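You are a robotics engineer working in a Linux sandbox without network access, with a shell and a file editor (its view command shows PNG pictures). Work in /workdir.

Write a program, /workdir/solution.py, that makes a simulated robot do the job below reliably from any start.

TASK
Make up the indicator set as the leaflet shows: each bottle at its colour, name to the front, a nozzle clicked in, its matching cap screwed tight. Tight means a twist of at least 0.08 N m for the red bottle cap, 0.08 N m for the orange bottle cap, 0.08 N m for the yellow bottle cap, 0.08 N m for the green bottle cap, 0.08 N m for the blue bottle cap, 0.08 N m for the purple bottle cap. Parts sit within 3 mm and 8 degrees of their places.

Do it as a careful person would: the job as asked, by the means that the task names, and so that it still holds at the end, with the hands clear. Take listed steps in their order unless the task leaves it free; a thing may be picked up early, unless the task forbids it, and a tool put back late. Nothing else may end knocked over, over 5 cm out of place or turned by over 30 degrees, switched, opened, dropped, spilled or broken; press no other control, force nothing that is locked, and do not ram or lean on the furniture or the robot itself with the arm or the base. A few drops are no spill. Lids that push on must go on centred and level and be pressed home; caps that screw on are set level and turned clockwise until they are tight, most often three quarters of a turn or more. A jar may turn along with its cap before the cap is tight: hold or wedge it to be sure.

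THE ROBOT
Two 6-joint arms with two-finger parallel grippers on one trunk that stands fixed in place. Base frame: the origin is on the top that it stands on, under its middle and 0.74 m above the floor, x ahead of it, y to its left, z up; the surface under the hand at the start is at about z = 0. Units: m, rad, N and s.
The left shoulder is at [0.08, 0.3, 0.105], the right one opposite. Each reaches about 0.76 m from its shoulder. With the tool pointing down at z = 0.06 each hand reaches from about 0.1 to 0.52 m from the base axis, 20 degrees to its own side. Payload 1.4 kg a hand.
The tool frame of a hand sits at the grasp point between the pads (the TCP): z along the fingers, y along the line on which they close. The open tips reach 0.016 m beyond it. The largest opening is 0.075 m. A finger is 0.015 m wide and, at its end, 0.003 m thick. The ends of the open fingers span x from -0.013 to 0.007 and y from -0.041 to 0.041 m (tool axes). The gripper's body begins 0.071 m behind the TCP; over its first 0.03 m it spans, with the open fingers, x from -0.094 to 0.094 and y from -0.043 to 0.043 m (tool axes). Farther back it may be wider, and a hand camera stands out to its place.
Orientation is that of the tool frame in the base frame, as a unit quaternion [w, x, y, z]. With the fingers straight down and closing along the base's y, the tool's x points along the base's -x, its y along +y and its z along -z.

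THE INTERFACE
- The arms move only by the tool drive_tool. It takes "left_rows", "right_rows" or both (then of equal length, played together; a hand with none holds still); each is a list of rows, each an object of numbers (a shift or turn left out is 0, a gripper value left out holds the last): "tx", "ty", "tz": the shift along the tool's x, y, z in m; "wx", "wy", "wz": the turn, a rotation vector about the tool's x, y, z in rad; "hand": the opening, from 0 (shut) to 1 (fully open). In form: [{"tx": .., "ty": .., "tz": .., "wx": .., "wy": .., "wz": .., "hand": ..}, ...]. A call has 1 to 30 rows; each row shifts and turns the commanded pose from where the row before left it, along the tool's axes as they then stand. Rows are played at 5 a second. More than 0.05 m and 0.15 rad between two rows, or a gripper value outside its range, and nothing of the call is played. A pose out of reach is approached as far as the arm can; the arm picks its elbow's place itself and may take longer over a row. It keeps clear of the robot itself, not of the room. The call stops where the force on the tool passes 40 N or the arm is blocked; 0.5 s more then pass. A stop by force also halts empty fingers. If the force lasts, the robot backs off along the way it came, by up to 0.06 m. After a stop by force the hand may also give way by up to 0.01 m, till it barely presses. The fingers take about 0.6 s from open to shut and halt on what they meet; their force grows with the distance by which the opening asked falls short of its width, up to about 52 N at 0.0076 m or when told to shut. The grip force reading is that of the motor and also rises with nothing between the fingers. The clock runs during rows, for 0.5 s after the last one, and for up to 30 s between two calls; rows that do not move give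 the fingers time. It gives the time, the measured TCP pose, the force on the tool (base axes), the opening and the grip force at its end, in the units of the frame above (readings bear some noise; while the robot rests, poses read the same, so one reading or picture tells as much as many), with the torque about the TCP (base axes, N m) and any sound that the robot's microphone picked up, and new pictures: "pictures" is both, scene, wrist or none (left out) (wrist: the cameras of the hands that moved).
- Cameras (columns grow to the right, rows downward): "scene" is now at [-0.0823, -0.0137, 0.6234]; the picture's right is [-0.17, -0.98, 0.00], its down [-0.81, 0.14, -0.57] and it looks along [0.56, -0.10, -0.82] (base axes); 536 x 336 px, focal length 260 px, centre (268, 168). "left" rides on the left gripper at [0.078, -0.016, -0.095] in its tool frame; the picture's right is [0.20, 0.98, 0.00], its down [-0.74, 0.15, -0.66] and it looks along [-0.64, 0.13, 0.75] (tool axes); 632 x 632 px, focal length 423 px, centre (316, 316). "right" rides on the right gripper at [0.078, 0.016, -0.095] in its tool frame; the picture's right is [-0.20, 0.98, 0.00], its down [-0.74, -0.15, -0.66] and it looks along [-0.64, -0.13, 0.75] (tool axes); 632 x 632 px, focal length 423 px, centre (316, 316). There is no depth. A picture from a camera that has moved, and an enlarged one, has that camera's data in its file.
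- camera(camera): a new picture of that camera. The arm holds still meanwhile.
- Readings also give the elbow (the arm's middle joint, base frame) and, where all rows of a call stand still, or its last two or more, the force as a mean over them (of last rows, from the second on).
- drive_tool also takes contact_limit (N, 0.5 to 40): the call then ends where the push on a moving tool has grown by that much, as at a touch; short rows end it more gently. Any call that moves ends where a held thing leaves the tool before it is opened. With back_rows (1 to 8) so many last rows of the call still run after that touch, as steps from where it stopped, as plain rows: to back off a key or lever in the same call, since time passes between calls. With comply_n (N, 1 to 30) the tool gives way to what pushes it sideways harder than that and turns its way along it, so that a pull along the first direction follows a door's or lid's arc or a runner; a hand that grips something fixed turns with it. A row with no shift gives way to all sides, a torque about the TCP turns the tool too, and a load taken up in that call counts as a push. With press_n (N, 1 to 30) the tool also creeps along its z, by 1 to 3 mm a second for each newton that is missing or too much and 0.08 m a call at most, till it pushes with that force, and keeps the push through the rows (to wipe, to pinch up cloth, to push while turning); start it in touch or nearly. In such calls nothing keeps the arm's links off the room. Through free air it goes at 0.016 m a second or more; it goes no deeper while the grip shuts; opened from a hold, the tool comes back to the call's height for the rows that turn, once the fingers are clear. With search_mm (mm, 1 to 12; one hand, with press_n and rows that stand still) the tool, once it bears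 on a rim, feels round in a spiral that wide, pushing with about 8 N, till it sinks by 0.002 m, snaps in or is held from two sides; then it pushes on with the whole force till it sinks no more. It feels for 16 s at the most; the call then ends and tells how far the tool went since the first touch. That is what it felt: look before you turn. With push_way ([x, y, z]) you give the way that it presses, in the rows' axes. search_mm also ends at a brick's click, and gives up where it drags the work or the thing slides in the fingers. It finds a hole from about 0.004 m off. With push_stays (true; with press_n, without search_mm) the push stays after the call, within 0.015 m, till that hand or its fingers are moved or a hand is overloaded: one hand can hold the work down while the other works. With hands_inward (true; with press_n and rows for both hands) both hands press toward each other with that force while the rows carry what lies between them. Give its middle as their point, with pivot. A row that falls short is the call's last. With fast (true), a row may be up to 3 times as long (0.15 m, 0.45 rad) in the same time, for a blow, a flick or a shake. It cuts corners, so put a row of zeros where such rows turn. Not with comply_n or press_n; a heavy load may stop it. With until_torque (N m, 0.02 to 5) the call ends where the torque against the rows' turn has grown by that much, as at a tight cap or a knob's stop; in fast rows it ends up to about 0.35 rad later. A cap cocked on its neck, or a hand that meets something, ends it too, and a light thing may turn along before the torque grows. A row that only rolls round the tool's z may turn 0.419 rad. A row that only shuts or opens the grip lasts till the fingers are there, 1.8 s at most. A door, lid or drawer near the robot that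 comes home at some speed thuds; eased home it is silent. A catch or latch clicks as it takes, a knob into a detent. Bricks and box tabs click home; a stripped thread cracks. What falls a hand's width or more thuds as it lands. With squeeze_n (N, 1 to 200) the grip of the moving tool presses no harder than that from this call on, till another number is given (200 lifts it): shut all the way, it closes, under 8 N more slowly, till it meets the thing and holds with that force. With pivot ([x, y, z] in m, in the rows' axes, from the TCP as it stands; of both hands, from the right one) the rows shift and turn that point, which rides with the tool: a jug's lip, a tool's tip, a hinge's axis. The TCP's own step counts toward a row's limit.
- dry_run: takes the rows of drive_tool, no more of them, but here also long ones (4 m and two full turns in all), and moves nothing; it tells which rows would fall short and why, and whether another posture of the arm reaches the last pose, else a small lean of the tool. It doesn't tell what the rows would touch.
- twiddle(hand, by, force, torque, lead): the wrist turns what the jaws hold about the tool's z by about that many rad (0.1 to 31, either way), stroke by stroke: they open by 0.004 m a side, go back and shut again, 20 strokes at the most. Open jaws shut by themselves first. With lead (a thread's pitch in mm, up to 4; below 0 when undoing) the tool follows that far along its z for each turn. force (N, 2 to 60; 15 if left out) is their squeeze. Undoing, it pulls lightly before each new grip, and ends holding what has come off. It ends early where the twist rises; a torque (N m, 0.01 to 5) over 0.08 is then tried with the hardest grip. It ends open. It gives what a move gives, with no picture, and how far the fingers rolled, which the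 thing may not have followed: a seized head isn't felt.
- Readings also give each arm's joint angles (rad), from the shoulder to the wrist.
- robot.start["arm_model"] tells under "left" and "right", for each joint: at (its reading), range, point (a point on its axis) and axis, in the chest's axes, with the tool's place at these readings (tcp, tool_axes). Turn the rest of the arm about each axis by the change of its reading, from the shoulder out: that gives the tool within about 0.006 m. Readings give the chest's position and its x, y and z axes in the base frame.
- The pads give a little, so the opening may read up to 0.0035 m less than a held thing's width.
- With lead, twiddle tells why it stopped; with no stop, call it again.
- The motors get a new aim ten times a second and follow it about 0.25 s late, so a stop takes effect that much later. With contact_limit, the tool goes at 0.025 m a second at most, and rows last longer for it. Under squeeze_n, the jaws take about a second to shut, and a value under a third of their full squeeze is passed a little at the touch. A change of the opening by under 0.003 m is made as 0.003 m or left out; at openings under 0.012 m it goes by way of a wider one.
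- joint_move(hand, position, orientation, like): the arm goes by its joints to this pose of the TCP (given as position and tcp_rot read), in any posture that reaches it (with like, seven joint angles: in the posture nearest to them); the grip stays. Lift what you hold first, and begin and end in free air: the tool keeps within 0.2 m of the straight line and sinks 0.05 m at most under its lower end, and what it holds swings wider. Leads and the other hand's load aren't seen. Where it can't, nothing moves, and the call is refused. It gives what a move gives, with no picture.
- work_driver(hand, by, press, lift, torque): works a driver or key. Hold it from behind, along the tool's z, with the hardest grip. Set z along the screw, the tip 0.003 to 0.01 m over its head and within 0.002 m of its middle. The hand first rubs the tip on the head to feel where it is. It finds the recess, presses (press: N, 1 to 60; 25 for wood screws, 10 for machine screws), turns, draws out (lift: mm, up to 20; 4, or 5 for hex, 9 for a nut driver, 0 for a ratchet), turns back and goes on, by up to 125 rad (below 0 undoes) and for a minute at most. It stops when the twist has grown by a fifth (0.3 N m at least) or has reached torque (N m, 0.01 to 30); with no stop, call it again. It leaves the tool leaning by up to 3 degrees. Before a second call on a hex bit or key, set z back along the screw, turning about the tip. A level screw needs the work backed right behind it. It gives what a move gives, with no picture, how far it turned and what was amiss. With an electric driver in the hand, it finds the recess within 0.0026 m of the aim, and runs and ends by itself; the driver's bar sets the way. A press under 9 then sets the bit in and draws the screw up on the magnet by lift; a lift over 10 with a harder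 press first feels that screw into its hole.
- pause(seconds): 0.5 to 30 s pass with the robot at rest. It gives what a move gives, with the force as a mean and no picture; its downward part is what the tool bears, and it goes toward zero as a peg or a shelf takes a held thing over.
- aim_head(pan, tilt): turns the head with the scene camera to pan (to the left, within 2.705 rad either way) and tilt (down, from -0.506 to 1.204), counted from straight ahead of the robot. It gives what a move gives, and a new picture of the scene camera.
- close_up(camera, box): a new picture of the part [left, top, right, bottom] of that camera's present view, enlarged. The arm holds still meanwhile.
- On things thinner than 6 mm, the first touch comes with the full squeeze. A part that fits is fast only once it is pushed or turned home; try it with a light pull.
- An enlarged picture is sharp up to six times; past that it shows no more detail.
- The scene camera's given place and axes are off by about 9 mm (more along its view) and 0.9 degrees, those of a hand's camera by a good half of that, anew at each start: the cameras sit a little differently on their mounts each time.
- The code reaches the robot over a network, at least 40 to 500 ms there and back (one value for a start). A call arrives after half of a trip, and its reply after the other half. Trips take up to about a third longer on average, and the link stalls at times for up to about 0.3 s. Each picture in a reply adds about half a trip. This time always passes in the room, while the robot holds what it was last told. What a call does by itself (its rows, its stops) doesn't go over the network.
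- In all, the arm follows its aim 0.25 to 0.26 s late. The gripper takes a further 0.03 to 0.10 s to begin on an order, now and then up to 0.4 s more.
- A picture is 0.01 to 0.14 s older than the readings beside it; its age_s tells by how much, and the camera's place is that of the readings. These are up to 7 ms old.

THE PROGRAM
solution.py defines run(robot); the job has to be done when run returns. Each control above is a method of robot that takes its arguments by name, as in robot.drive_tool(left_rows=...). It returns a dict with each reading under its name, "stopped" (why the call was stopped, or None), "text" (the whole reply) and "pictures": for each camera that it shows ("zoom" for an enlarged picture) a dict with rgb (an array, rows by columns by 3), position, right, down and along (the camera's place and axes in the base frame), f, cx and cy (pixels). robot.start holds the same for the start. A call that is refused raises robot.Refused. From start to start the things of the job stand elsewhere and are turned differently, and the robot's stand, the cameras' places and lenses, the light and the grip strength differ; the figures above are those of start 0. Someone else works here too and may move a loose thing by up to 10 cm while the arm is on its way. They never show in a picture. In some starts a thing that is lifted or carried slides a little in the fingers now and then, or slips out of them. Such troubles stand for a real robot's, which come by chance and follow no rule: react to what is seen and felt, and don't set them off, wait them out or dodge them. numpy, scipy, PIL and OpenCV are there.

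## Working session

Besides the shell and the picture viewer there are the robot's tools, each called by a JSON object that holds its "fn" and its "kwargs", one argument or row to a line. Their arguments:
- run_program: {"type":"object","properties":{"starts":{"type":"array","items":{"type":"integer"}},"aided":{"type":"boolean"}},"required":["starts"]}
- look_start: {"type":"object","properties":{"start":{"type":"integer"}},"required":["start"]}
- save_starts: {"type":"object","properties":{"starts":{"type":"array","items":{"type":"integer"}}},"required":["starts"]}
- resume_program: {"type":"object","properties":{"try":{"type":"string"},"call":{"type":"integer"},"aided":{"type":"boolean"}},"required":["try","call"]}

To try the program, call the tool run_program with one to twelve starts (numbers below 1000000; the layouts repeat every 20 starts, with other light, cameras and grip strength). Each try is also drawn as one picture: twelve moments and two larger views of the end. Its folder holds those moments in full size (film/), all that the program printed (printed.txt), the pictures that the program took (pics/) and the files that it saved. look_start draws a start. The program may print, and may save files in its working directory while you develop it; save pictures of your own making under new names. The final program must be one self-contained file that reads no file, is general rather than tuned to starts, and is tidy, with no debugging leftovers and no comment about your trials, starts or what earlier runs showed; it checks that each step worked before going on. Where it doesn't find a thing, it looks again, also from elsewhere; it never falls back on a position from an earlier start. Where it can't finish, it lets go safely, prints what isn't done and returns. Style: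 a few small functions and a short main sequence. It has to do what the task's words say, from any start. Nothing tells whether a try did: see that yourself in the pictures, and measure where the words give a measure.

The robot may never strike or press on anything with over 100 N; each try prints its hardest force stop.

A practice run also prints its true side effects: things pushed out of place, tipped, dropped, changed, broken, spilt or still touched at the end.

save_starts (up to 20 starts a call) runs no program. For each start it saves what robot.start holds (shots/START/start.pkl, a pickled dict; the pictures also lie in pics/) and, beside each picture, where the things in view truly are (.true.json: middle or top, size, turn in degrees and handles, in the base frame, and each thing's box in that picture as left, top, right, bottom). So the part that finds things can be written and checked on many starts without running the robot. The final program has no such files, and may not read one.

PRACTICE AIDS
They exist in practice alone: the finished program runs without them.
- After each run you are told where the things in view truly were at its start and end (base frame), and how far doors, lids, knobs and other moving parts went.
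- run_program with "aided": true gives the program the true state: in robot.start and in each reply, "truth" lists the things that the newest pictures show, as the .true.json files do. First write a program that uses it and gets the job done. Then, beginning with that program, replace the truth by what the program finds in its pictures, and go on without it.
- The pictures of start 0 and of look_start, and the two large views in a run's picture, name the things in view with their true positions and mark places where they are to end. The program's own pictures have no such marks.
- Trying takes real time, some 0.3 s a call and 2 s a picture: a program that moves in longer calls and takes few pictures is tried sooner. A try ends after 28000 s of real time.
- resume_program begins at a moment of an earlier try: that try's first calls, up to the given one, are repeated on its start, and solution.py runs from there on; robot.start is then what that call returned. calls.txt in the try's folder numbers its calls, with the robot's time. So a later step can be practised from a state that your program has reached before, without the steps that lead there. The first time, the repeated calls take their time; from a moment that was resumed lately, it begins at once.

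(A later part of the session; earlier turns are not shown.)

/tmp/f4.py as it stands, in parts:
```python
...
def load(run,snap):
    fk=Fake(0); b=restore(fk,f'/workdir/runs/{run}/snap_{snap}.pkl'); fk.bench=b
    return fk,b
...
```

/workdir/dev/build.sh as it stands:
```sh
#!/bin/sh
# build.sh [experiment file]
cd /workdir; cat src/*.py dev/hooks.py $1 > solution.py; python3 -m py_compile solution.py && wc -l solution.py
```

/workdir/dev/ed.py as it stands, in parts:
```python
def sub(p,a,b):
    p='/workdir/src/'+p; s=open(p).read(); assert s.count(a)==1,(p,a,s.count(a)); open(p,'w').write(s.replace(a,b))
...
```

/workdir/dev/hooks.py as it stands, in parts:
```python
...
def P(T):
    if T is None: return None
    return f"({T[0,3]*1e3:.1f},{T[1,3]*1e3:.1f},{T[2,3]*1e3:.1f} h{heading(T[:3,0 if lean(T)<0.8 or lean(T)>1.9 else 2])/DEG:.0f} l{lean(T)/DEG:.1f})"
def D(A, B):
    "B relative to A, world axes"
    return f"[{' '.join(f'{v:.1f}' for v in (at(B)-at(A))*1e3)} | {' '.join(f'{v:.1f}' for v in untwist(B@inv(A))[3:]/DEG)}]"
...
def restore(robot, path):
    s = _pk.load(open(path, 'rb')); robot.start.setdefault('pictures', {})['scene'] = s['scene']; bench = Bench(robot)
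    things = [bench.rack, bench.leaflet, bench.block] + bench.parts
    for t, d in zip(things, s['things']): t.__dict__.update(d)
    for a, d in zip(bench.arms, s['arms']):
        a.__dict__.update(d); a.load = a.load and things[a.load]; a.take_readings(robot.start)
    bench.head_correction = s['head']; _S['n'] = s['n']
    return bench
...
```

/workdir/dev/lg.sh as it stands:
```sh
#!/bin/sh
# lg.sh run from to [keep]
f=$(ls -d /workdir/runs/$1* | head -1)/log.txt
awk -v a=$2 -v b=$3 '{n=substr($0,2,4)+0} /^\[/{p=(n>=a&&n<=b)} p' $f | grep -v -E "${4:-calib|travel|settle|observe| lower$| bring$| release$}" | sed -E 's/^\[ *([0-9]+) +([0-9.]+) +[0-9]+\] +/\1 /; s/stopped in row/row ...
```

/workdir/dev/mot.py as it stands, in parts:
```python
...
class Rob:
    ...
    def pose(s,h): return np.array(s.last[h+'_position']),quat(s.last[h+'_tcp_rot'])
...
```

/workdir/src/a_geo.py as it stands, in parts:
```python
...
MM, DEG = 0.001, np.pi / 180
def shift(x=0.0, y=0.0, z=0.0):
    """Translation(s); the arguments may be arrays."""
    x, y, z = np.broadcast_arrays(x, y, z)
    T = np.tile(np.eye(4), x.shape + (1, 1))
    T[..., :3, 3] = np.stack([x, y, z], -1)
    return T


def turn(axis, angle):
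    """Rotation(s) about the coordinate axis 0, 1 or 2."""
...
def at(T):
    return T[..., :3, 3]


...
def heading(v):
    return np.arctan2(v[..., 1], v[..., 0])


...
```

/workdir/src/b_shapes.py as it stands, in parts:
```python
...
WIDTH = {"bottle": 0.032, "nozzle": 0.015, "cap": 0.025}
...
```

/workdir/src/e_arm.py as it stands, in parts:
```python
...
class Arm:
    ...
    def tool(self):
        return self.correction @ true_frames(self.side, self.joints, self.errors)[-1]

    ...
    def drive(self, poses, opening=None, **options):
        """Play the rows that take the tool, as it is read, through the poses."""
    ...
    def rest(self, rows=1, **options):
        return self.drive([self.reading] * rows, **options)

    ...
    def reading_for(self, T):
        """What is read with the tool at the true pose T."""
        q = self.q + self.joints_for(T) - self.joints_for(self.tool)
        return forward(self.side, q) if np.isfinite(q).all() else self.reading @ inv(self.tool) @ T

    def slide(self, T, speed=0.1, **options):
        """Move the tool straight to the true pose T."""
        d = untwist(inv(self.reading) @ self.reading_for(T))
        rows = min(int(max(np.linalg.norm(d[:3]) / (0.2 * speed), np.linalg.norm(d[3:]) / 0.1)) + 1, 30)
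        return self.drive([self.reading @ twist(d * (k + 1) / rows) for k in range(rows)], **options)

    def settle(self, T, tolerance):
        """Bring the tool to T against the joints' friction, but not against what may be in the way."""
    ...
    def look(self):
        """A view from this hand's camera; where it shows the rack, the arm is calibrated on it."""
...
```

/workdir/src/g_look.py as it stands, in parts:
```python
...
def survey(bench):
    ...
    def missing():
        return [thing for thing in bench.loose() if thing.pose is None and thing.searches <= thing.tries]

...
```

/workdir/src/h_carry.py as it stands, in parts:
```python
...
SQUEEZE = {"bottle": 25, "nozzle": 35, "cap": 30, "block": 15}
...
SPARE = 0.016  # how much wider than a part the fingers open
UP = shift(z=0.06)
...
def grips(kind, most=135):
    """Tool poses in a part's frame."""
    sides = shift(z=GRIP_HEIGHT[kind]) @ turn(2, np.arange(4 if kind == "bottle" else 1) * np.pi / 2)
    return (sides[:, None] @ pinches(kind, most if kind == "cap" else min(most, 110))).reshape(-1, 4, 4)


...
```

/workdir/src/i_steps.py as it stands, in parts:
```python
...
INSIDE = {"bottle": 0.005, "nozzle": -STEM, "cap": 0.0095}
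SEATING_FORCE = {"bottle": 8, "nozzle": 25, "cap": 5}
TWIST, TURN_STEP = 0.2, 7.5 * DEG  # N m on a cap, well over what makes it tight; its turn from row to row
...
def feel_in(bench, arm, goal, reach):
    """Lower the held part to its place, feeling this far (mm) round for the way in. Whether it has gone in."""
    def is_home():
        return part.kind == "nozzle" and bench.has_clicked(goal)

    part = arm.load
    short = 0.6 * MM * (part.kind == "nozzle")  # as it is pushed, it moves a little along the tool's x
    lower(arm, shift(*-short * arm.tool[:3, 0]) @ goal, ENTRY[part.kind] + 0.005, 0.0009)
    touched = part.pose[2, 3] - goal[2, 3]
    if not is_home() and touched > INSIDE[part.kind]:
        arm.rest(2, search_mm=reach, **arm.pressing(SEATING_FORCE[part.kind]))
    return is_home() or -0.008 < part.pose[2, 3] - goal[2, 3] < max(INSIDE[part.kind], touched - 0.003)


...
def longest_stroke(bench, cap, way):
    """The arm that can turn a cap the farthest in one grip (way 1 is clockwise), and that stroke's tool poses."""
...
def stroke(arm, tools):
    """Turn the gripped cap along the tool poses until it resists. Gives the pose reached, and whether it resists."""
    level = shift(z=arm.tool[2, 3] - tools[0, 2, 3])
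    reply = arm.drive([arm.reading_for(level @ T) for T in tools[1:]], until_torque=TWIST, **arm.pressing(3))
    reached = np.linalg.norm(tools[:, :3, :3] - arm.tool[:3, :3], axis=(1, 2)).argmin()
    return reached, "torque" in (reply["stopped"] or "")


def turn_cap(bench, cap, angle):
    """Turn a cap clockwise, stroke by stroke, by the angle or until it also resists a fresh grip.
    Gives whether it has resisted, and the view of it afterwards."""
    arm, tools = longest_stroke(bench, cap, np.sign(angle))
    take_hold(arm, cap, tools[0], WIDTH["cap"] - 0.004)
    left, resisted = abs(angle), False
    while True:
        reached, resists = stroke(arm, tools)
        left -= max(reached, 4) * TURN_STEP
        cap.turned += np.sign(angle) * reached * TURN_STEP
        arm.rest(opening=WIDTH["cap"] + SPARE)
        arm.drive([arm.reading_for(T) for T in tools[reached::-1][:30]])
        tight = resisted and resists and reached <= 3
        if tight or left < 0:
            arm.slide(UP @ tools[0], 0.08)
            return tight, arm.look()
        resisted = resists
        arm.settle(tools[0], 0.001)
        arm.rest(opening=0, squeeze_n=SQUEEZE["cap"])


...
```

```bash
cd /workdir; for x in "031_start80 802" "031_start90 512" "045_start130 529" "045_start130 829" "045_start136 613" "049_start151 550" "045_start120 661" "049_start144 616"; do set -- $x; echo "== $x"; W=170 dev/lg.sh $1 $(($2-8)) $(($2+14)) | head -14; done
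```

```text
== 031_start80 802
797 hold [-0.6  0.1 -0.4  0.1 -2.2  0. ] foot [1.3 0.8 0.4 | 1.0 -2.0 0.0] score 0.95 shown 0.47
797 feel_in 4
799 right {'cl': 5} tool (225.2,-193.8,114.1 h-151 l177.9) w24.1 F [0.8, 0.0, 1.1] g 30.7 
801 right {'cl': 5} tool (223.7,-193.8,107.0 h-151 l177.5) w24.1 F [-0.9, 0.1, 0.6] g 30.8 stop: row 4 TOUCH {}
802 right {'search_mm': 4, 'press_n': 5} tool (224.6,-193.7,106.7 h-151 l177.4) w24.1 F [0.7, 0.9, 6.3] g 31.0 stop:  {'went': [-0.0001, -0.0003, 0.0001]}
805 hold [-0.2  0.1  0.2  0.2 -0.1  0. ] foot [0.2 0.1 -0.2 | -0.1 -0.2 0.0] score 0.90 shown 0.47
805 feel_in 7
806 right {'cl': 5} tool (224.1,-192.8,115.4 h-150 l177.8) w24.1 F [1.6, 0.2, 0.8] g 30.9 
808 right {'cl': 5} tool (225.7,-193.9,100.3 h-151 l178.0) w24.1 F [-0.2, -0.1, -1.0] g 30.3 stop: row 6 TOUCH {}
810 take_hold green cap
813 right {'cl': 8} tool (225.0,-191.7,94.8 h-45 l179.7) w40.0 F [1.2, -0.2, 0.5] g 0.0 
== 031_start90 512
505 right {'cl': 5} tool (221.2,42.7,108.3 h-135 l171.7) w23.8 F [1.7, 2.5, 0.4] g 27.7 
511 right {'cl': 5} tool (222.7,42.1,105.7 h-135 l170.8) w23.8 F [-1.6, -0.2, 0.3] g 27.7 stop: row 5 TOUCH {}
512 right {'search_mm': 4, 'press_n': 5} tool (222.1,42.5,104.7 h-135 l168.8) w23.8 F [-0.7, -2.4, 5.3] g 28.0 stop:  {'went': [0.0004, -0.0002, 0.0002]}
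515 hold [-0.1  0.1  0.8  0.3 -1.6 -0. ] foot [0.6 0.6 -0.8 | 0.9 -1.3 0.0] score 1.00 shown 0.47
515 feel_in 7
517 right {'cl': 5} tool (221.7,42.3,111.0 h-135 l173.0) w23.8 F [0.1, 0.4, 0.0] g 27.8 
521 right {'cl': 5} tool (222.4,41.7,99.3 h-135 l172.2) w23.8 F [-0.7, -0.3, 0.4] g 27.6 stop: row 7 TOUCH {}
523 take_hold red cap
== 045_start130 529
522 hold [-0. -0.  0. -0.  0.  0.] foot [0.0 0.0 0.0 | -0.0 -0.0 -0.0] score 0.61 shown 0.51
522 feel_in 4
524 right {'cl': 5} tool (222.1,-29.2,113.5 h-151 l170.0) w23.7 F [0.0, 0.8, 2.8] g 27.3 
528 right {'cl': 5} tool (221.2,-27.9,114.0 h-150 l169.9) w23.7 F [-0.6, 0.4, -0.1] g 27.3 stop: row 4 TOUCH {}
529 right {'search_mm': 4, 'press_n': 5} tool (220.9,-25.4,104.7 h-151 l167.9) w23.7 F [0.5, 1.3, 6.6] g 26.9 stop:  {'went': [0.0006, 0.0, 0.0002]}
531 take_hold orange cap
534 right {'cl': 8} tool (221.8,-26.7,93.8 h-15 l179.8) w39.9 F [-0.3, 0.4, 0.6] g 0.1 
540 right {'squeeze_n': 30} tool (224.3,-25.3,92.4 h-16 l179.8) w23.7 F [0.3, -0.5, -0.1] g 27.2 
541 right {'until_torque': 0.2, 'press_n': 3} tool (224.4,-24.4,90.0 h120 l179.5) w23.7 F [-0.7, -0.3, 3.0] g 27.6 
541 stroke 31 (np.int64(30), False) [0.3 0.7 -3.0 | 0.4 0.2 0.4]
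== 045_start130 829
821 hold [ 0.2  0.   0.8  0.3 -1.5  0. ] foot [0.4 -0.0 -0.8 | 0.1 -1.5 -0.0] score 1.00 shown 0.49
821 feel_in 4
823 right {'cl': 5} tool (223.6,-256.3,113.8 h-165 l178.5) w24.0 F [-0.1, -0.8, -0.3] g 27.8 
828 right {'cl': 5} tool (221.5,-257.5,105.1 h-166 l178.8) w24.0 F [0.3, 0.9, 1.0] g 27.3 stop: row 5 TOUCH {}
829 right {'search_mm': 4, 'press_n': 5} tool (221.3,-257.2,104.8 h-166 l179.4) w24.0 F [0.5, -0.3, 5.8] g 27.8 stop:  {'went': [-0.0006, -0.0003, -0.0002]}
832 hold [-0.1  0.   0.1  0.2 -0.1  0. ] foot [0.1 -0.0 -0.1 | -0.2 -0.1 -0.0] score 0.91 shown 0.49
832 feel_in 7
833 right {'cl': 5} tool (222.7,-257.2,111.9 h179 l178.4) w24.0 F [1.1, -0.4, 0.5] g 27.6 
835 right {'cl': 5} tool (223.3,-257.6,98.6 h180 l178.7) w24.0 F [-0.1, 0.2, 1.3] g 27.6 stop: row 7 TOUCH {}
837 take_hold purple cap
840 right {'cl': 8} tool (223.4,-257.6,92.7 h-90 l169.8) w40.2 F [0.5, -0.8, 1.0] g 0.1 
842 right {'squeeze_n': 30} tool (221.2,-258.0,92.2 h-90 l169.8) w24.0 F [-0.6, -0.1, 0.6] g 28.3 
843 right {'until_torque': 0.2, 'press_n': 3} tool (222.3,-255.9,90.4 h75 l169.7) w24.0 F [-1.5, -0.1, 2.1] g 28.4 
843 stroke 27 (np.int64(26), False) [-0.1 -0.3 -2.5 | -0.5 -0.4 0.8]
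== 045_start136 613
607 hold [-0.  0.  0.  0.  0.  0.] foot [0.0 0.0 0.0 | -0.0 -0.0 0.0] score 0.61 shown 0.51
607 feel_in 4
608 right {'cl': 5} tool (174.2,-256.8,113.5 h-180 l169.8) w23.8 F [0.4, -0.6, 1.5] g 28.7 
612 right {'cl': 5} tool (175.7,-259.9,110.3 h180 l169.2) w23.7 F [-0.3, 0.6, 2.2] g 28.2 stop: row 3 TOUCH {}
613 right {'search_mm': 4, 'press_n': 5} tool (176.0,-259.5,109.1 h179 l168.3) w23.7 F [-1.3, 0.3, 6.2] g 27.9 stop:  {'went': [0.0, 0.0002, -0.0005]}
616 hold [ 0.  0.  0.  0. -0. -0.] foot [0.0 0.0 0.0 | -0.0 0.0 -0.0] score 0.43 shown 0.51
616 feel_in 7
617 right {'cl': 5} tool (174.5,-259.9,110.8 h180 l169.7) w23.7 F [0.3, 0.7, 0.2] g 28.4 
620 right {'cl': 5} tool (177.5,-261.1,95.3 h-180 l169.5) w23.7 F [-0.3, -0.2, 0.4] g 28.3 stop: row 7 TOUCH {}
622 take_hold purple cap
625 right {'cl': 8} tool (177.3,-260.8,95.5 h-164 l169.5) w39.6 F [1.1, 0.3, -0.7] g 0.1 
== 049_start151 550
543 hold [-0.  -0.   1.2  0.1 -1.4 -0. ] foot [0.5 0.6 -1.1 | 1.2 -0.9 -0.0] score 1.00 shown 0.44
543 feel_in 4
545 right {'cl': 5} tool (230.9,26.5,113.4 h-121 l171.4) w24.0 F [-0.4, -0.1, 1.9] g 28.2 
549 right {'cl': 5} tool (229.1,24.3,113.4 h-121 l169.7) w24.0 F [-0.3, -0.3, 0.4] g 28.3 stop: row 4 TOUCH {}
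550 right {'search_mm': 4, 'press_n': 5} tool (229.2,24.8,104.1 h-121 l168.2) w24.0 F [-0.6, -0.5, 6.2] g 27.6 stop:  {'went': [0.0005, 0.0001, 0.0001]}
552 take_hold yellow cap
556 left {'cl': 8} tool (230.3,23.5,95.9 h-121 l179.9) w40.6 F [1.1, 0.7, -0.2] g 0.1 
560 left {'squeeze_n': 30} tool (230.4,25.4,92.4 h-121 l179.9) w24.2 F [-0.8, 2.5, 0.2] g 29.5 
561 left {'until_torque': 0.2, 'press_n': 3} tool (230.3,25.3,90.6 h15 l179.7) w24.0 F [-0.1, 0.5, 1.4] g 28.1 
561 stroke 31 (np.int64(30), False) [0.1 0.4 -2.4 | -0.3 0.1 0.9]
== 045_start120 661
655 hold [ 0.1 -0.1  0.  -0.  -0.8 -0. ] foot [0.2 -0.0 -0.0 | 0.3 -0.8 0.0] score 0.76 shown 0.47
655 feel_in 4
657 right {'cl': 5} tool (237.2,-240.5,115.3 h-165 l179.4) w23.5 F [0.0, 0.2, 3.0] g 30.8 
660 right {'cl': 5} tool (233.5,-241.8,116.0 h-165 l179.5) w23.5 F [-0.2, 0.8, -0.6] g 30.3 stop: row 3 TOUCH {}
661 right {'search_mm': 4, 'press_n': 5} tool (235.2,-241.6,114.9 h-164 l179.7) w23.5 F [0.8, 0.0, 6.6] g 30.7 stop:  {'went': [0.0006, 0.0002, -0.0002]}
664 hold [ 0.   0.   0.2  0.  -0.4  0. ] foot [0.1 0.0 -0.2 | 0.1 -0.4 -0.0] score 0.81 shown 0.47
664 feel_in 7
665 right {'cl': 5} tool (234.0,-243.6,113.2 h-165 l179.0) w23.5 F [-0.9, 0.0, 0.2] g 30.8 
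668 right {'cl': 5} tool (233.3,-243.3,100.6 h-165 l178.7) w23.5 F [-0.1, 0.5, 0.3] g 29.9 stop: row 6 TOUCH {}
670 take_hold blue cap
673 right {'cl': 8} tool (232.9,-243.6,94.5 h-90 l179.8) w39.6 F [0.5, 0.1, 0.5] g 0.1 
== 049_start144 616
609 right {'squeeze_n': 30} tool (414.5,-514.5,23.7 h153 l179.8) w23.5 F [1.9, -1.2, -0.1] g 28.7 
613 hold [-0.3  0.  -0.4  0.2 -1.3  0. ] foot [0.9 0.1 0.4 | 0.1 -1.3 0.0] score 0.90 shown 0.47
613 feel_in 4
615 right {'cl': 5} tool (283.5,-99.7,114.0 h-164 l178.7) w23.5 F [1.0, 0.8, 0.4] g 28.5 stop: row 9 TOUCH {}
616 right {'search_mm': 4, 'press_n': 5} tool (282.9,-98.2,113.2 h-165 l178.4) w23.5 F [-0.1, -0.7, 7.1] g 28.6 stop:  {'went': [-0.0001, 0.0, -0.0001]}
619 hold [ 0.1 -0.1 -0.1  0.  -0.2  0. ] foot [-0.0 -0.1 0.1 | -0.0 -0.2 0.0] score 0.81 shown 0.47
619 feel_in 7
620 right {'cl': 5} tool (286.7,-101.2,112.2 h-180 l178.7) w23.5 F [0.7, 0.5, 0.6] g 29.3 
622 right {'cl': 5} tool (284.6,-101.4,105.1 h-180 l178.7) w23.5 F [-0.1, 0.7, 0.1] g 29.0 stop: row 4 TOUCH {}
623 right {'search_mm': 7, 'press_n': 5} tool (284.0,-95.3,98.4 h180 l178.6) w23.5 F [0.8, -5.2, 5.8] g 28.5 stop:  {'went': [-0.002, 0.0034, 0.0002]}
625 take_hold green cap
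628 right {'cl': 8} tool (286.9,-99.1,96.1 h-22 l179.6) w39.7 F [-0.9, 0.5, 1.1] g 0.1 
```

```bash
cd /workdir; W=190 dev/lg.sh 049_start145 718 765 "calib|observe| lower$| bring$| release$" | head -70
```

```text
720 settle 5 [1.5 1.6 2.5 | -0.1 -0.0 0.4] -> [-0.1 -0.4 -1.2 | 0.1 -0.1 0.0]
721 left {'cl': 5} tool (279.4,77.0,100.2 h165 l178.5) w23.8 F [0.5, 0.9, 0.2] g 26.7 stop: row 7 TOUCH {}
723 take_hold orange cap
724 travel left 1 [ -38.    7.   91.   82.   -2. -107.] [0.1 -1.8 2.5 | 0.3 0.8 -0.2] cpu 0.0
725 settle 0 [-0.4 -2.0 2.7 | 0.5 0.8 -0.4] -> [-0.4 -2.0 2.7 | 0.5 0.8 -0.4]
726 left {'cl': 8} tool (279.6,78.2,93.9 h-112 l179.8) w39.8 F [0.0, 0.1, 0.3] g 0.1 
729 settle 3 [0.7 0.8 0.9 | -0.0 -0.2 0.3] -> [-0.4 0.5 -0.7 | 0.1 0.3 -0.1]
730 left {'squeeze_n': 30} tool (278.8,77.9,92.3 h-112 l179.9) w24.0 F [0.7, 0.3, 0.6] g 26.8 
731 left {'until_torque': 0.2, 'press_n': 3} tool (278.2,77.7,90.4 h23 l179.8) w24.0 F [-1.1, 0.3, 2.8] g 25.8 
731 stroke 31 (np.int64(30), False) [-0.7 0.3 -2.6 | 0.1 -0.1 0.5]
735 settle 2 [-0.5 -1.5 -4.5 | 0.2 0.4 -8.3] -> [0.5 0.2 0.0 | 0.0 -0.0 -0.2]
736 left {'squeeze_n': 30} tool (278.5,78.0,92.7 h-112 l179.9) w23.8 F [-0.8, -0.5, 0.2] g 27.3 
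737 left {'until_torque': 0.2, 'press_n': 3} tool (278.1,78.5,90.7 h24 l179.5) w23.8 F [0.5, 0.2, 3.2] g 27.1 
737 stroke 31 (np.int64(30), False) [-0.8 1.1 -2.3 | -0.4 -0.1 0.7]
745 settle 6 [-0.5 -2.1 -4.4 | 0.3 -0.0 -8.3] -> [0.2 -0.7 0.5 | 0.1 -0.1 -0.2]
746 left {'squeeze_n': 30} tool (279.0,76.5,93.5 h-112 l179.9) w24.3 F [-0.7, 1.9, 0.4] g 26.3 
747 left {'until_torque': 0.2, 'press_n': 3} tool (279.9,79.0,91.2 h24 l179.7) w24.0 F [0.0, -0.2, 4.3] g 27.4 
747 stroke 31 (np.int64(30), False) [1.0 1.7 -1.8 | 0.1 -0.3 0.7]
751 settle 2 [-0.6 -4.0 -5.7 | 0.1 0.5 -8.9] -> [-0.1 0.3 0.4 | -0.2 -0.1 0.1]
752 left {'squeeze_n': 30} tool (278.5,78.6,92.8 h-112 l179.8) w23.5 F [0.3, 0.4, 0.3] g 26.3 
753 left {'until_torque': 0.2, 'press_n': 3} tool (279.1,78.6,92.4 h-164 l179.3) w23.5 F [0.5, 0.5, -0.4] g 26.2 stop: row 8 the torque grew by the amount asked; the comm {}
753 stroke 31 (np.int64(7), True) [0.2 1.3 -0.6 | -0.7 0.1 0.4]
756 settle 1 [-1.2 -1.5 -1.2 | 0.2 -0.1 -0.9] -> [-0.3 -0.0 0.2 | -0.1 -0.2 -0.3]
757 left {'squeeze_n': 30} tool (278.4,77.5,93.1 h-112 l180.0) w24.0 F [-0.4, 0.2, -0.4] g 27.2 
758 left {'until_torque': 0.2, 'press_n': 3} tool (278.5,77.1,93.2 h-114 l179.4) w24.0 F [0.7, -0.4, -0.2] g 28.4 stop: row 3 the torque grew by the amount asked; the comm {}
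758 stroke 31 (np.int64(0), True) [-0.5 -0.2 0.2 | -0.4 0.3 -2.2]
762 SNAP screw_cap1
763 travel left 1 [ 0. -6. 92. 83.  0.  0.] [0.7 -1.2 0.2 | 0.1 -0.3 0.2] cpu 0.0
763 END
```

```bash
cd /workdir; cat dev/ed.py; sed -n '/^def search/,/^def fit_mount/p' src/c_vision.py | head -150
```

```text
def sub(p,a,b):
    p='/workdir/src/'+p; s=open(p).read(); assert s.count(a)==1,(p,a,s.count(a)); open(p,'w').write(s.replace(a,b))
def between(p,a,b,new):
    "replace from the start of a up to the start of b"
    p='/workdir/src/'+p; s=open(p).read(); assert s.count(a)==1,(p,a,s.count(a)); i=s.index(a); j=s.index(b,i+1) if b else len(s); open(p,'w').write(s[:i]+new+s[j:])
def search(pieces, poses, view, radius, step):
    """The best supported of the poses, each slid over the table within the radius, and its support."""
    grid = np.arange(-radius, radius + 1e-6, step)
    shifts = np.array([(x, y, 0) for x in grid for y in grid])
    best = (-1, poses[0])
    for T in poses:
        line = outline(pieces, T, view, 20)
        if len(line.points):
            scores = support(view, line, T, shifts, max(1.5, 0.8 * step * view.pixels_per_m(T)))
            if scores.max() > best[0]:
                best = (scores.max(), shift(*shifts[scores.argmax()]) @ T)
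    return best[::-1]


def finger_outline(opening, T, view):
    """The long edges that the fingers show to their own hand's camera."""
    points, normals = [], []
    for s, (i, n) in itertools.product((1, -1), [(0, 24), (1, 8), (3, 3), (4, 14), (5, 14)]):
        ends = (FINGER_EDGE[i:i + 2] + Y * opening / 2) * [1, s, 1]
        points.append(np.linspace(*ends, n + 4)[2:-2])
        a, b = view.project(apply(T, ends))
        normals.append(np.tile(unit(b - a)[::-1] * [s, -s], (n, 1)))
    points = np.vstack(points)
    return Outline(points, np.vstack(normals), np.full(len(points), "dark"), np.ones(len(points)))


def nominal_mount(side):
    """The pose of a hand's camera in its tool frame, as built."""
    s = SIDE[side]
    right, along = unit(np.array([0.2027 * s, 0.9792, 0])), unit(np.array([-0.643, 0.1331 * s, 0.7542]))
    T = shift(0.078, -0.016 * s, -0.0955)
    T[:3, :3] = np.array([right, np.cross(along, right), along]).T
    return T


def fit_mount(side, pictures, opening):
```

```bash
cd /workdir; cp -r src /tmp/src_old13; cat > /tmp/e1.py <<'EOF'
exec(open('/workdir/dev/ed.py').read())
sub('i_steps.py', '''SEATING_FORCE =''', '''ROUND_NOZZLE = 0.016  # a cap this low may be on its thread already, and would take the bottle along if it were lifted
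SEATING_FORCE =''')
sub('i_steps.py', '''    return is_home() or -0.008 < part.pose[2, 3] - goal[2, 3] < max(INSIDE[part.kind], touched - 0.003)
''', '''    highest = max(ROUND_NOZZLE if part.kind == "cap" else INSIDE[part.kind], touched - 0.003)
    return is_home() or -0.008 < part.pose[2, 3] - goal[2, 3] < highest
''')
sub('i_steps.py', '''        arm.drive([arm.reading_for(T) for T in tools[reached::-1][:30]])
''', '''        arm.drive([arm.reading_for(shift(z=0.004) @ T) for T in tools[reached::-1][:30]])  # high, as it sinks on the way
''')
sub('g_look.py', 'thing.searches <= thing.tries]', 'thing.searches <= min(thing.tries, 3)]')
EOF
python3 /tmp/e1.py; cat > /tmp/x_0.py <<'EOF'
def experiment(robot):
    pass
EOF
dev/build.sh /tmp/x_0.py; sed -n '725,765p' runs/049_start145/calls.txt | cut -c1-150
```

```text
1984 solution.py
725 1412.6 s drive_tool
726 1416.3 s drive_tool
727 1417.1 s drive_tool
728 1417.9 s drive_tool
729 1418.7 s drive_tool
730 1420.3 s drive_tool
731 1427.0 s drive_tool
732 1428.0 s drive_tool
733 1434.7 s drive_tool
734 1435.7 s drive_tool
735 1436.5 s drive_tool
736 1438.1 s drive_tool
737 1444.8 s drive_tool
738 1445.8 s drive_tool
739 1452.5 s drive_tool
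740 1453.5 s drive_tool
741 1454.4 s drive_tool
742 1455.2 s drive_tool
743 1456.0 s drive_tool
744 1456.8 s drive_tool
745 1457.6 s drive_tool
746 1459.0 s drive_tool
747 1465.6 s drive_tool
748 1467.0 s drive_tool
749 1473.7 s drive_tool
750 1474.7 s drive_tool
751 1475.5 s drive_tool
752 1477.3 s drive_tool
753 1479.9 s drive_tool
754 1480.9 s drive_tool
755 1483.1 s drive_tool
756 1483.9 s drive_tool
757 1485.3 s drive_tool
758 1486.3 s drive_tool
759 1487.3 s drive_tool
760 1488.2 s drive_tool
761 1489.6 s drive_tool
762 1490.4 s drive_tool
763 1493.3 s drive_tool
```

{"fn": "resume_program", "kwargs": {
  "try": "049_start145",
  "call": 746
}}

```text
start 145: the program ran to its end; ended at 1459 s after 0 calls; force stops 0; side effects: dr cap orange is still touched; picture: runs/050_start145/film.png
truly, at the start (base frame, m): red dropper bottle middle [0.453, 0.331, 0.038], turned -72.0 degrees; orange dropper bottle middle [0.194, 0.173, 0.038], turned -63.0 degrees; yellow dropper bottle middle [0.303, 0.449, 0.038], turned -76.0 degrees; green dropper bottle middle [0.216, 0.347, 0.038], turned -49.0 degrees; blue dropper bottle middle [0.376, 0.157, 0.038], turned -85.0 degrees; purple dropper bottle middle [0.418, 0.236, 0.038], turned -66.0 degrees; red bottle cap middle [0.27, -0.391, 0.02], turned -61.0 degrees; orange bottle cap middle [0.496, -0.278, 0.013], turned -120.0 degrees; yellow bottle cap middle [0.205, -0.29, 0.02], turned -110.0 degrees; green bottle cap middle [0.4, -0.37, 0.02], turned -82.0 degrees; blue bottle cap middle [0.252, -0.332, 0.02], turned -69.0 degrees; dropper nozzle middle [0.41, -0.168, 0.007], turned -123.0 degrees; purple bottle cap middle [0.353, -0.251, 0.013], turned 97.0 degrees; nozzle block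 middle [0.417, -0.017, 0.008], turned -89.0 degrees; leaflet middle [0.584, 0.053, 0.133], turned -99.0 degrees; blue test lead middle [0.25, -0.684, 0.003]
truly, at the end (base frame, m): red dropper bottle middle [0.28, 0.133, 0.043], turned -88.0 degrees; orange dropper bottle middle [0.281, 0.075, 0.043], turned -91.0 degrees; yellow dropper bottle middle [0.28, 0.017, 0.043], turned -90.0 degrees; green dropper bottle middle [0.28, -0.041, 0.043], turned -88.0 degrees; blue dropper bottle middle [0.28, -0.099, 0.043], turned -91.0 degrees; purple dropper bottle middle [0.28, -0.157, 0.043], turned -90.0 degrees; red bottle cap middle [0.28, 0.133, 0.089], turned 109.0 degrees; orange bottle cap middle [0.281, 0.075, 0.091], turned 5.0 degrees; yellow bottle cap middle [0.28, 0.017, 0.089], turned -110.0 degrees; green bottle cap middle [0.28, -0.041, 0.089], turned -63.0 degrees; blue bottle cap middle [0.28, -0.099, 0.089], turned -53.0 degrees; purple bottle cap middle [0.28, -0.157, 0.089], turned 150.0 degrees; nozzle block middle [0.416, 0.017, 0.008], turned -90.0 degrees; leaflet middle [0.584, 0.053, 0.133], turned -99.0 degrees; blue test lead middle [0.25, -0.684, 0.003]; blue banana plug middle [0.107, -0.662, 0.007], turned -90.0 degrees
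calls 0 clock 0 real 1504 cpu 2
```

```bash
cd /workdir; ls runs/049_start145/snap*; cat > /tmp/x_1.py <<'EOF'
def at746(robot):
    bench = restore(robot, '/workdir/runs/049_start145/snap_screw_cap1.pkl')
    arm = bench.arms[0]; cap = bench.caps[1]
    arm.correction = shift(*np.array([0.279, 0.0765, 0.0935]) - at(arm.tool)) @ arm.correction
    return bench, arm, cap
def experiment(robot):
    bench, arm, cap = at746(robot)
    a, tools = longest_stroke(bench, cap, 1)
    print(a.side, len(tools), P(tools[0]), P(tools[-1]), P(arm.tool))
    h0 = heading(arm.tool[:3, 0])
    tools = shift(z=2 * MM) @ cap.pose @ turn(2, h0 + np.pi - heading(cap.pose[:3, 0]) - np.arange(31) * TURN_STEP) @ grips("cap", 0)[0]
    print(P(tools[0]), P(tools[-1]))
    print(stroke(arm, tools), D(tools[-1], arm.tool))
    arm.rest(opening=WIDTH["cap"] + SPARE)
    print(D(tools[-1], arm.tool))
    arm.drive([arm.reading_for(shift(z=LIFT) @ T) for T in tools[::-1][:30]])
    print(D(tools[0], arm.tool))
    arm.look()
LIFT = 0
EOF
dev/build.sh /tmp/x_1.py
```

```text
runs/049_start145/snap_fit_nozzle0.pkl
runs/049_start145/snap_fit_nozzle1.pkl
runs/049_start145/snap_fit_nozzle2.pkl
runs/049_start145/snap_fit_nozzle3.pkl
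runs/049_start145/snap_fit_nozzle4.pkl
runs/049_start145/snap_fit_nozzle5.pkl
runs/049_start145/snap_get_ready.pkl
runs/049_start145/snap_rack_bottle0.pkl
runs/049_start145/snap_rack_bottle1.pkl
runs/049_start145/snap_rack_bottle2.pkl
runs/049_start145/snap_rack_bottle3.pkl
runs/049_start145/snap_rack_bottle4.pkl
runs/049_start145/snap_rack_bottle5.pkl
runs/049_start145/snap_screw_cap0.pkl
runs/049_start145/snap_screw_cap1.pkl
runs/049_start145/snap_screw_cap2.pkl
runs/049_start145/snap_screw_cap3.pkl
runs/049_start145/snap_screw_cap4.pkl
runs/049_start145/snap_screw_cap5.pkl
2001 solution.py
```

{"fn": "resume_program", "kwargs": {
  "try": "049_start145",
  "call": 746
}}

```text
start 145: the program ran to its end; ended at 1474 s after 4 calls; force stops 0; side effects: none; picture: runs/051_start145/film.png
truly, at the start (base frame, m): red dropper bottle middle [0.453, 0.331, 0.038], turned -72.0 degrees; orange dropper bottle middle [0.194, 0.173, 0.038], turned -63.0 degrees; yellow dropper bottle middle [0.303, 0.449, 0.038], turned -76.0 degrees; green dropper bottle middle [0.216, 0.347, 0.038], turned -49.0 degrees; blue dropper bottle middle [0.376, 0.157, 0.038], turned -85.0 degrees; purple dropper bottle middle [0.418, 0.236, 0.038], turned -66.0 degrees; red bottle cap middle [0.27, -0.391, 0.02], turned -61.0 degrees; orange bottle cap middle [0.496, -0.278, 0.013], turned -120.0 degrees; yellow bottle cap middle [0.205, -0.29, 0.02], turned -110.0 degrees; green bottle cap middle [0.4, -0.37, 0.02], turned -82.0 degrees; blue bottle cap middle [0.252, -0.332, 0.02], turned -69.0 degrees; dropper nozzle middle [0.41, -0.168, 0.007], turned -123.0 degrees; purple bottle cap middle [0.353, -0.251, 0.013], turned 97.0 degrees; nozzle block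 middle [0.417, -0.017, 0.008], turned -89.0 degrees; leaflet middle [0.584, 0.053, 0.133], turned -99.0 degrees; blue test lead middle [0.25, -0.684, 0.003]
truly, at the end (base frame, m): red dropper bottle middle [0.28, 0.133, 0.043], turned -88.0 degrees; orange dropper bottle middle [0.28, 0.075, 0.043], turned -92.0 degrees; yellow dropper bottle middle [0.28, 0.017, 0.043], turned -90.0 degrees; green dropper bottle middle [0.28, -0.041, 0.043], turned -88.0 degrees; blue dropper bottle middle [0.28, -0.099, 0.043], turned -91.0 degrees; purple dropper bottle middle [0.28, -0.157, 0.043], turned -90.0 degrees; red bottle cap middle [0.28, 0.133, 0.089], turned 109.0 degrees; orange bottle cap middle [0.28, 0.075, 0.089], turned 141.0 degrees; yellow bottle cap middle [0.28, 0.017, 0.089], turned -110.0 degrees; green bottle cap middle [0.28, -0.041, 0.089], turned -63.0 degrees; blue bottle cap middle [0.28, -0.099, 0.089], turned -53.0 degrees; purple bottle cap middle [0.28, -0.157, 0.089], turned 150.0 degrees; nozzle block middle [0.416, 0.017, 0.008], turned -90.0 degrees; leaflet middle [0.584, 0.053, 0.133], turned -99.0 degrees; blue test lead middle [0.25, -0.684, 0.003]; blue banana plug middle [0.107, -0.662, 0.007], turned -90.0 degrees
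left 31 (278.9,77.3,93.0 h-112 l180.0) (278.9,77.3,93.0 h23 l180.0) (279.0,76.5,93.5 h-112 l179.9)
(278.9,77.3,93.0 h-112 l180.0) (278.9,77.3,93.0 h23 l180.0)
(np.int64(30), False) [0.8 1.4 -1.5 | 0.1 -0.2 0.8]
[0.5 0.6 -4.1 | 0.1 -0.3 0.5]
[-2.0 -2.8 -4.1 | 0.2 0.5 -8.7]
calls 766 clock 1474.3 real 26 cpu 2
```

```bash
cd /workdir; cat > /tmp/x_2.py <<'EOF'
def at746(robot):
    bench = restore(robot, '/workdir/runs/049_start145/snap_screw_cap1.pkl')
    arm = bench.arms[0]; cap = bench.caps[1]
    arm.correction = shift(*np.array([0.279, 0.0765, 0.0935]) - at(arm.tool)) @ arm.correction
    return bench, arm, cap
def experiment(robot):
    bench, arm, cap = at746(robot)
    a, tools = longest_stroke(bench, cap, 1)
    resisted = False
    while True:
        reached, resists = stroke(arm, tools)
        arm.rest(opening=WIDTH["cap"] + SPARE)
        print('open', D(tools[reached], arm.tool), arm.opening)
        arm.drive([arm.reading_for(shift(z=LIFT) @ T) for T in tools[reached::-1][:30]])
        print(reached, resists, D(tools[0], arm.tool))
        tight = resisted and resists and reached <= 3
        if tight:
            arm.slide(UP @ tools[0], 0.08)
            break
        resisted = resists
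        arm.settle(tools[0], 0.001)
        arm.rest(opening=0, squeeze_n=SQUEEZE["cap"])
    arm.look()
LIFT = 0
EOF
dev/build.sh /tmp/x_2.py; python3 - <<'EOF'
import pickle, numpy as np
np.set_printoptions(precision=4, suppress=True, linewidth=200)
s, R = pickle.load(open('/workdir/runs/049_start145/replies.pkl','rb'))
for n,c,a,r in R:
    if 744<=n<=762: print(n, r['clock'], r['left_position'], r['left_gripper_width'], r['left_ft_force'], r['left_ft_torque'], r.get('heard'), (r['stopped'] or '')[:50])
EOF
```

```text
2006 solution.py
744 1456.8 [0.2829, 0.0757, 0.09] 0.0408 [0.6, 1.4, -0.3] [-0.01, 0.0, 0.0] None 
745 1457.6 [0.2836, 0.0741, 0.0901] 0.0408 [-0.7, 0.7, 0.0] [0.01, 0.02, -0.01] None 
746 1459.0 [0.2835, 0.0739, 0.0901] 0.0243 [-0.7, 1.9, 0.4] [0.01, 0.04, -0.01] None 
747 1465.6 [0.2838, 0.0771, 0.0915] 0.024 [0.0, -0.2, 4.3] [0.04, 0.13, 0.05] None 
748 1467.0 [0.2835, 0.0771, 0.0918] 0.041 [-0.2, -0.4, 1.1] [-0.01, 0.02, -0.01] None 
749 1473.7 [0.2835, 0.0717, 0.0839] 0.041 [0.5, -0.5, 0.1] [0.01, 0.03, -0.05] None 
750 1474.7 [0.2844, 0.0747, 0.0878] 0.041 [1.5, 0.1, 0.0] [0.03, 0.01, -0.06] None 
751 1475.5 [0.2844, 0.0761, 0.09] 0.041 [0.5, 1.0, -0.6] [0.01, 0.0, -0.03] None 
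752 1477.3 [0.2841, 0.0771, 0.0894] 0.0235 [0.3, 0.4, 0.3] [-0.03, 0.0, 0.01] None 
753 1479.9 [0.2826, 0.075, 0.0895] 0.0235 [0.5, 0.5, -0.4] [-0.01, -0.03, -0.02] None stopped in row 8 (left hand): the torque grew by t
754 1480.9 [0.2828, 0.0752, 0.0894] 0.0405 [0.8, -0.6, -0.2] [0.02, 0.01, -0.01] None 
755 1483.1 [0.2833, 0.0743, 0.0884] 0.0405 [0.3, -1.1, -0.9] [0.02, 0.0, -0.03] None 
756 1483.9 [0.2842, 0.0758, 0.0898] 0.0405 [0.1, -0.7, 0.7] [-0.03, -0.01, 0.01] None 
757 1485.3 [0.2839, 0.0759, 0.0897] 0.024 [-0.4, 0.2, -0.4] [0.0, 0.0, 0.01] None 
758 1486.3 [0.2839, 0.0756, 0.0897] 0.024 [0.7, -0.4, -0.2] [-0.01, 0.02, -0.13] None stopped in row 3 (left hand): the torque grew by t
759 1487.3 [0.2835, 0.0761, 0.0892] 0.041 [0.7, 0.7, -0.4] [0.02, 0.03, -0.02] None 
760 1488.2 [0.285, 0.0762, 0.0892] 0.041 [1.3, -0.3, 0.5] [-0.01, 0.04, -0.04] None 
761 1489.6 [0.2842, 0.0755, 0.1481] 0.041 [-0.8, 0.5, -0.9] [-0.01, -0.02, 0.04] None 
762 1490.4 [0.2842, 0.0751, 0.1492] 0.041 [-0.1, 0.6, -1.2] [-0.04, 0.02, -0.05] None 
```

{"fn": "resume_program", "kwargs": {
  "try": "049_start145",
  "call": 746
}}

```text
start 145: the program ran to its end; ended at 1492 s after 17 calls; force stops 0; side effects: none; picture: runs/052_start145/film.png
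truly, at the start (base frame, m): red dropper bottle middle [0.453, 0.331, 0.038], turned -72.0 degrees; orange dropper bottle middle [0.194, 0.173, 0.038], turned -63.0 degrees; yellow dropper bottle middle [0.303, 0.449, 0.038], turned -76.0 degrees; green dropper bottle middle [0.216, 0.347, 0.038], turned -49.0 degrees; blue dropper bottle middle [0.376, 0.157, 0.038], turned -85.0 degrees; purple dropper bottle middle [0.418, 0.236, 0.038], turned -66.0 degrees; red bottle cap middle [0.27, -0.391, 0.02], turned -61.0 degrees; orange bottle cap middle [0.496, -0.278, 0.013], turned -120.0 degrees; yellow bottle cap middle [0.205, -0.29, 0.02], turned -110.0 degrees; green bottle cap middle [0.4, -0.37, 0.02], turned -82.0 degrees; blue bottle cap middle [0.252, -0.332, 0.02], turned -69.0 degrees; dropper nozzle middle [0.41, -0.168, 0.007], turned -123.0 degrees; purple bottle cap middle [0.353, -0.251, 0.013], turned 97.0 degrees; nozzle block middle [0.417, -0.017, 0.008], turned -89.0 degrees; leaflet middle [0.584, 0.053, 0.133], turned -99.0 degrees; blue test lead middle [0.25, -0.684, 0.003]
truly, at the end (base frame, m): red dropper bottle middle [0.28, 0.133, 0.043], turned -88.0 degrees; orange dropper bottle middle [0.28, 0.075, 0.043], turned -88.0 degrees; yellow dropper bottle middle [0.283, 0.017, 0.045], turned -90.0 degrees; green dropper bottle middle [0.28, -0.041, 0.043], turned -88.0 degrees; blue dropper bottle middle [0.28, -0.099, 0.043], turned -91.0 degrees; purple dropper bottle middle [0.28, -0.157, 0.043], turned -90.0 degrees; red bottle cap middle [0.28, 0.133, 0.089], turned 109.0 degrees; orange bottle cap middle [0.28, 0.075, 0.089], turned 94.0 degrees; yellow bottle cap middle [0.288, 0.016, 0.09], turned -110.0 degrees; green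 bottle cap middle [0.28, -0.041, 0.089], turned -63.0 degrees; blue bottle cap middle [0.28, -0.099, 0.089], turned -53.0 degrees; purple bottle cap middle [0.28, -0.157, 0.089], turned 150.0 degrees; nozzle block middle [0.416, 0.017, 0.008], turned -90.0 degrees; leaflet middle [0.584, 0.053, 0.133], turned -99.0 degrees; blue test lead middle [0.25, -0.684, 0.003]; blue banana plug middle [0.107, -0.662, 0.007], turned -90.0 degrees
open [0.1 1.0 -1.5 | 0.3 -0.2 0.5] 0.041
30 False [-0.4 -3.2 -6.2 | 0.1 0.1 -8.5]
open [-0.2 1.6 -0.9 | -0.9 -0.1 0.4] 0.0405
7 True [-0.8 -1.6 -1.0 | 0.2 0.0 -0.4]
open [-0.1 0.2 -0.3 | -0.0 0.2 -2.7] 0.041
0 True [1.4 0.3 -0.2 | 0.0 0.0 -0.0]
calls 779 clock 1491.5 real 48 cpu 2
```

```bash
cd /workdir; sed 's/^        tight = resisted and resists and reached <= 3/        arm.look(); return/' /tmp/x_2.py > /tmp/x_3.py; dev/build.sh /tmp/x_3.py
```

```text
2006 solution.py
```

{"fn": "resume_program", "kwargs": {
  "try": "049_start145",
  "call": 746
}}

```text
start 145: the program ran to its end; ended at 1474 s after 4 calls; force stops 0; side effects: none; picture: runs/053_start145/film.png
truly, at the start (base frame, m): red dropper bottle middle [0.453, 0.331, 0.038], turned -72.0 degrees; orange dropper bottle middle [0.194, 0.173, 0.038], turned -63.0 degrees; yellow dropper bottle middle [0.303, 0.449, 0.038], turned -76.0 degrees; green dropper bottle middle [0.216, 0.347, 0.038], turned -49.0 degrees; blue dropper bottle middle [0.376, 0.157, 0.038], turned -85.0 degrees; purple dropper bottle middle [0.418, 0.236, 0.038], turned -66.0 degrees; red bottle cap middle [0.27, -0.391, 0.02], turned -61.0 degrees; orange bottle cap middle [0.496, -0.278, 0.013], turned -120.0 degrees; yellow bottle cap middle [0.205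, -0.29, 0.02], turned -110.0 degrees; green bottle cap middle [0.4, -0.37, 0.02], turned -82.0 degrees; blue bottle cap middle [0.252, -0.332, 0.02], turned -69.0 degrees; dropper nozzle middle [0.41, -0.168, 0.007], turned -123.0 degrees; purple bottle cap middle [0.353, -0.251, 0.013], turned 97.0 degrees; nozzle block middle [0.417, -0.017, 0.008], turned -89.0 degrees; leaflet middle [0.584, 0.053, 0.133], turned -99.0 degrees; blue test lead middle [0.25, -0.684, 0.003]
truly, at the end (base frame, m): red dropper bottle middle [0.28, 0.133, 0.043], turned -88.0 degrees; orange dropper bottle middle [0.28, 0.075, 0.043], turned -92.0 degrees; yellow dropper bottle middle [0.28, 0.017, 0.043], turned -90.0 degrees; green dropper bottle middle [0.28, -0.041, 0.043], turned -88.0 degrees; blue dropper bottle middle [0.28, -0.099, 0.043], turned -91.0 degrees; purple dropper bottle middle [0.28, -0.157, 0.043], turned -90.0 degrees; red bottle cap middle [0.28, 0.133, 0.089], turned 109.0 degrees; orange bottle cap middle [0.28, 0.075, 0.089], turned 141.0 degrees; yellow bottle cap middle [0.28, 0.017, 0.089], turned -110.0 degrees; green bottle cap middle [0.28, -0.041, 0.089], turned -63.0 degrees; blue bottle cap middle [0.28, -0.099, 0.089], turned -53.0 degrees; purple bottle cap middle [0.28, -0.157, 0.089], turned 150.0 degrees; nozzle block middle [0.416, 0.017, 0.008], turned -90.0 degrees; leaflet middle [0.584, 0.053, 0.133], turned -99.0 degrees; blue test lead middle [0.25, -0.684, 0.003]; blue banana plug middle [0.107, -0.662, 0.007], turned -90.0 degrees
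open [0.1 1.0 -5.3 | 0.2 -0.3 0.7] 0.041
30 False [-0.4 -3.9 -2.8 | 0.1 0.4 -8.9]
calls 766 clock 1474.3 real 28 cpu 2
```

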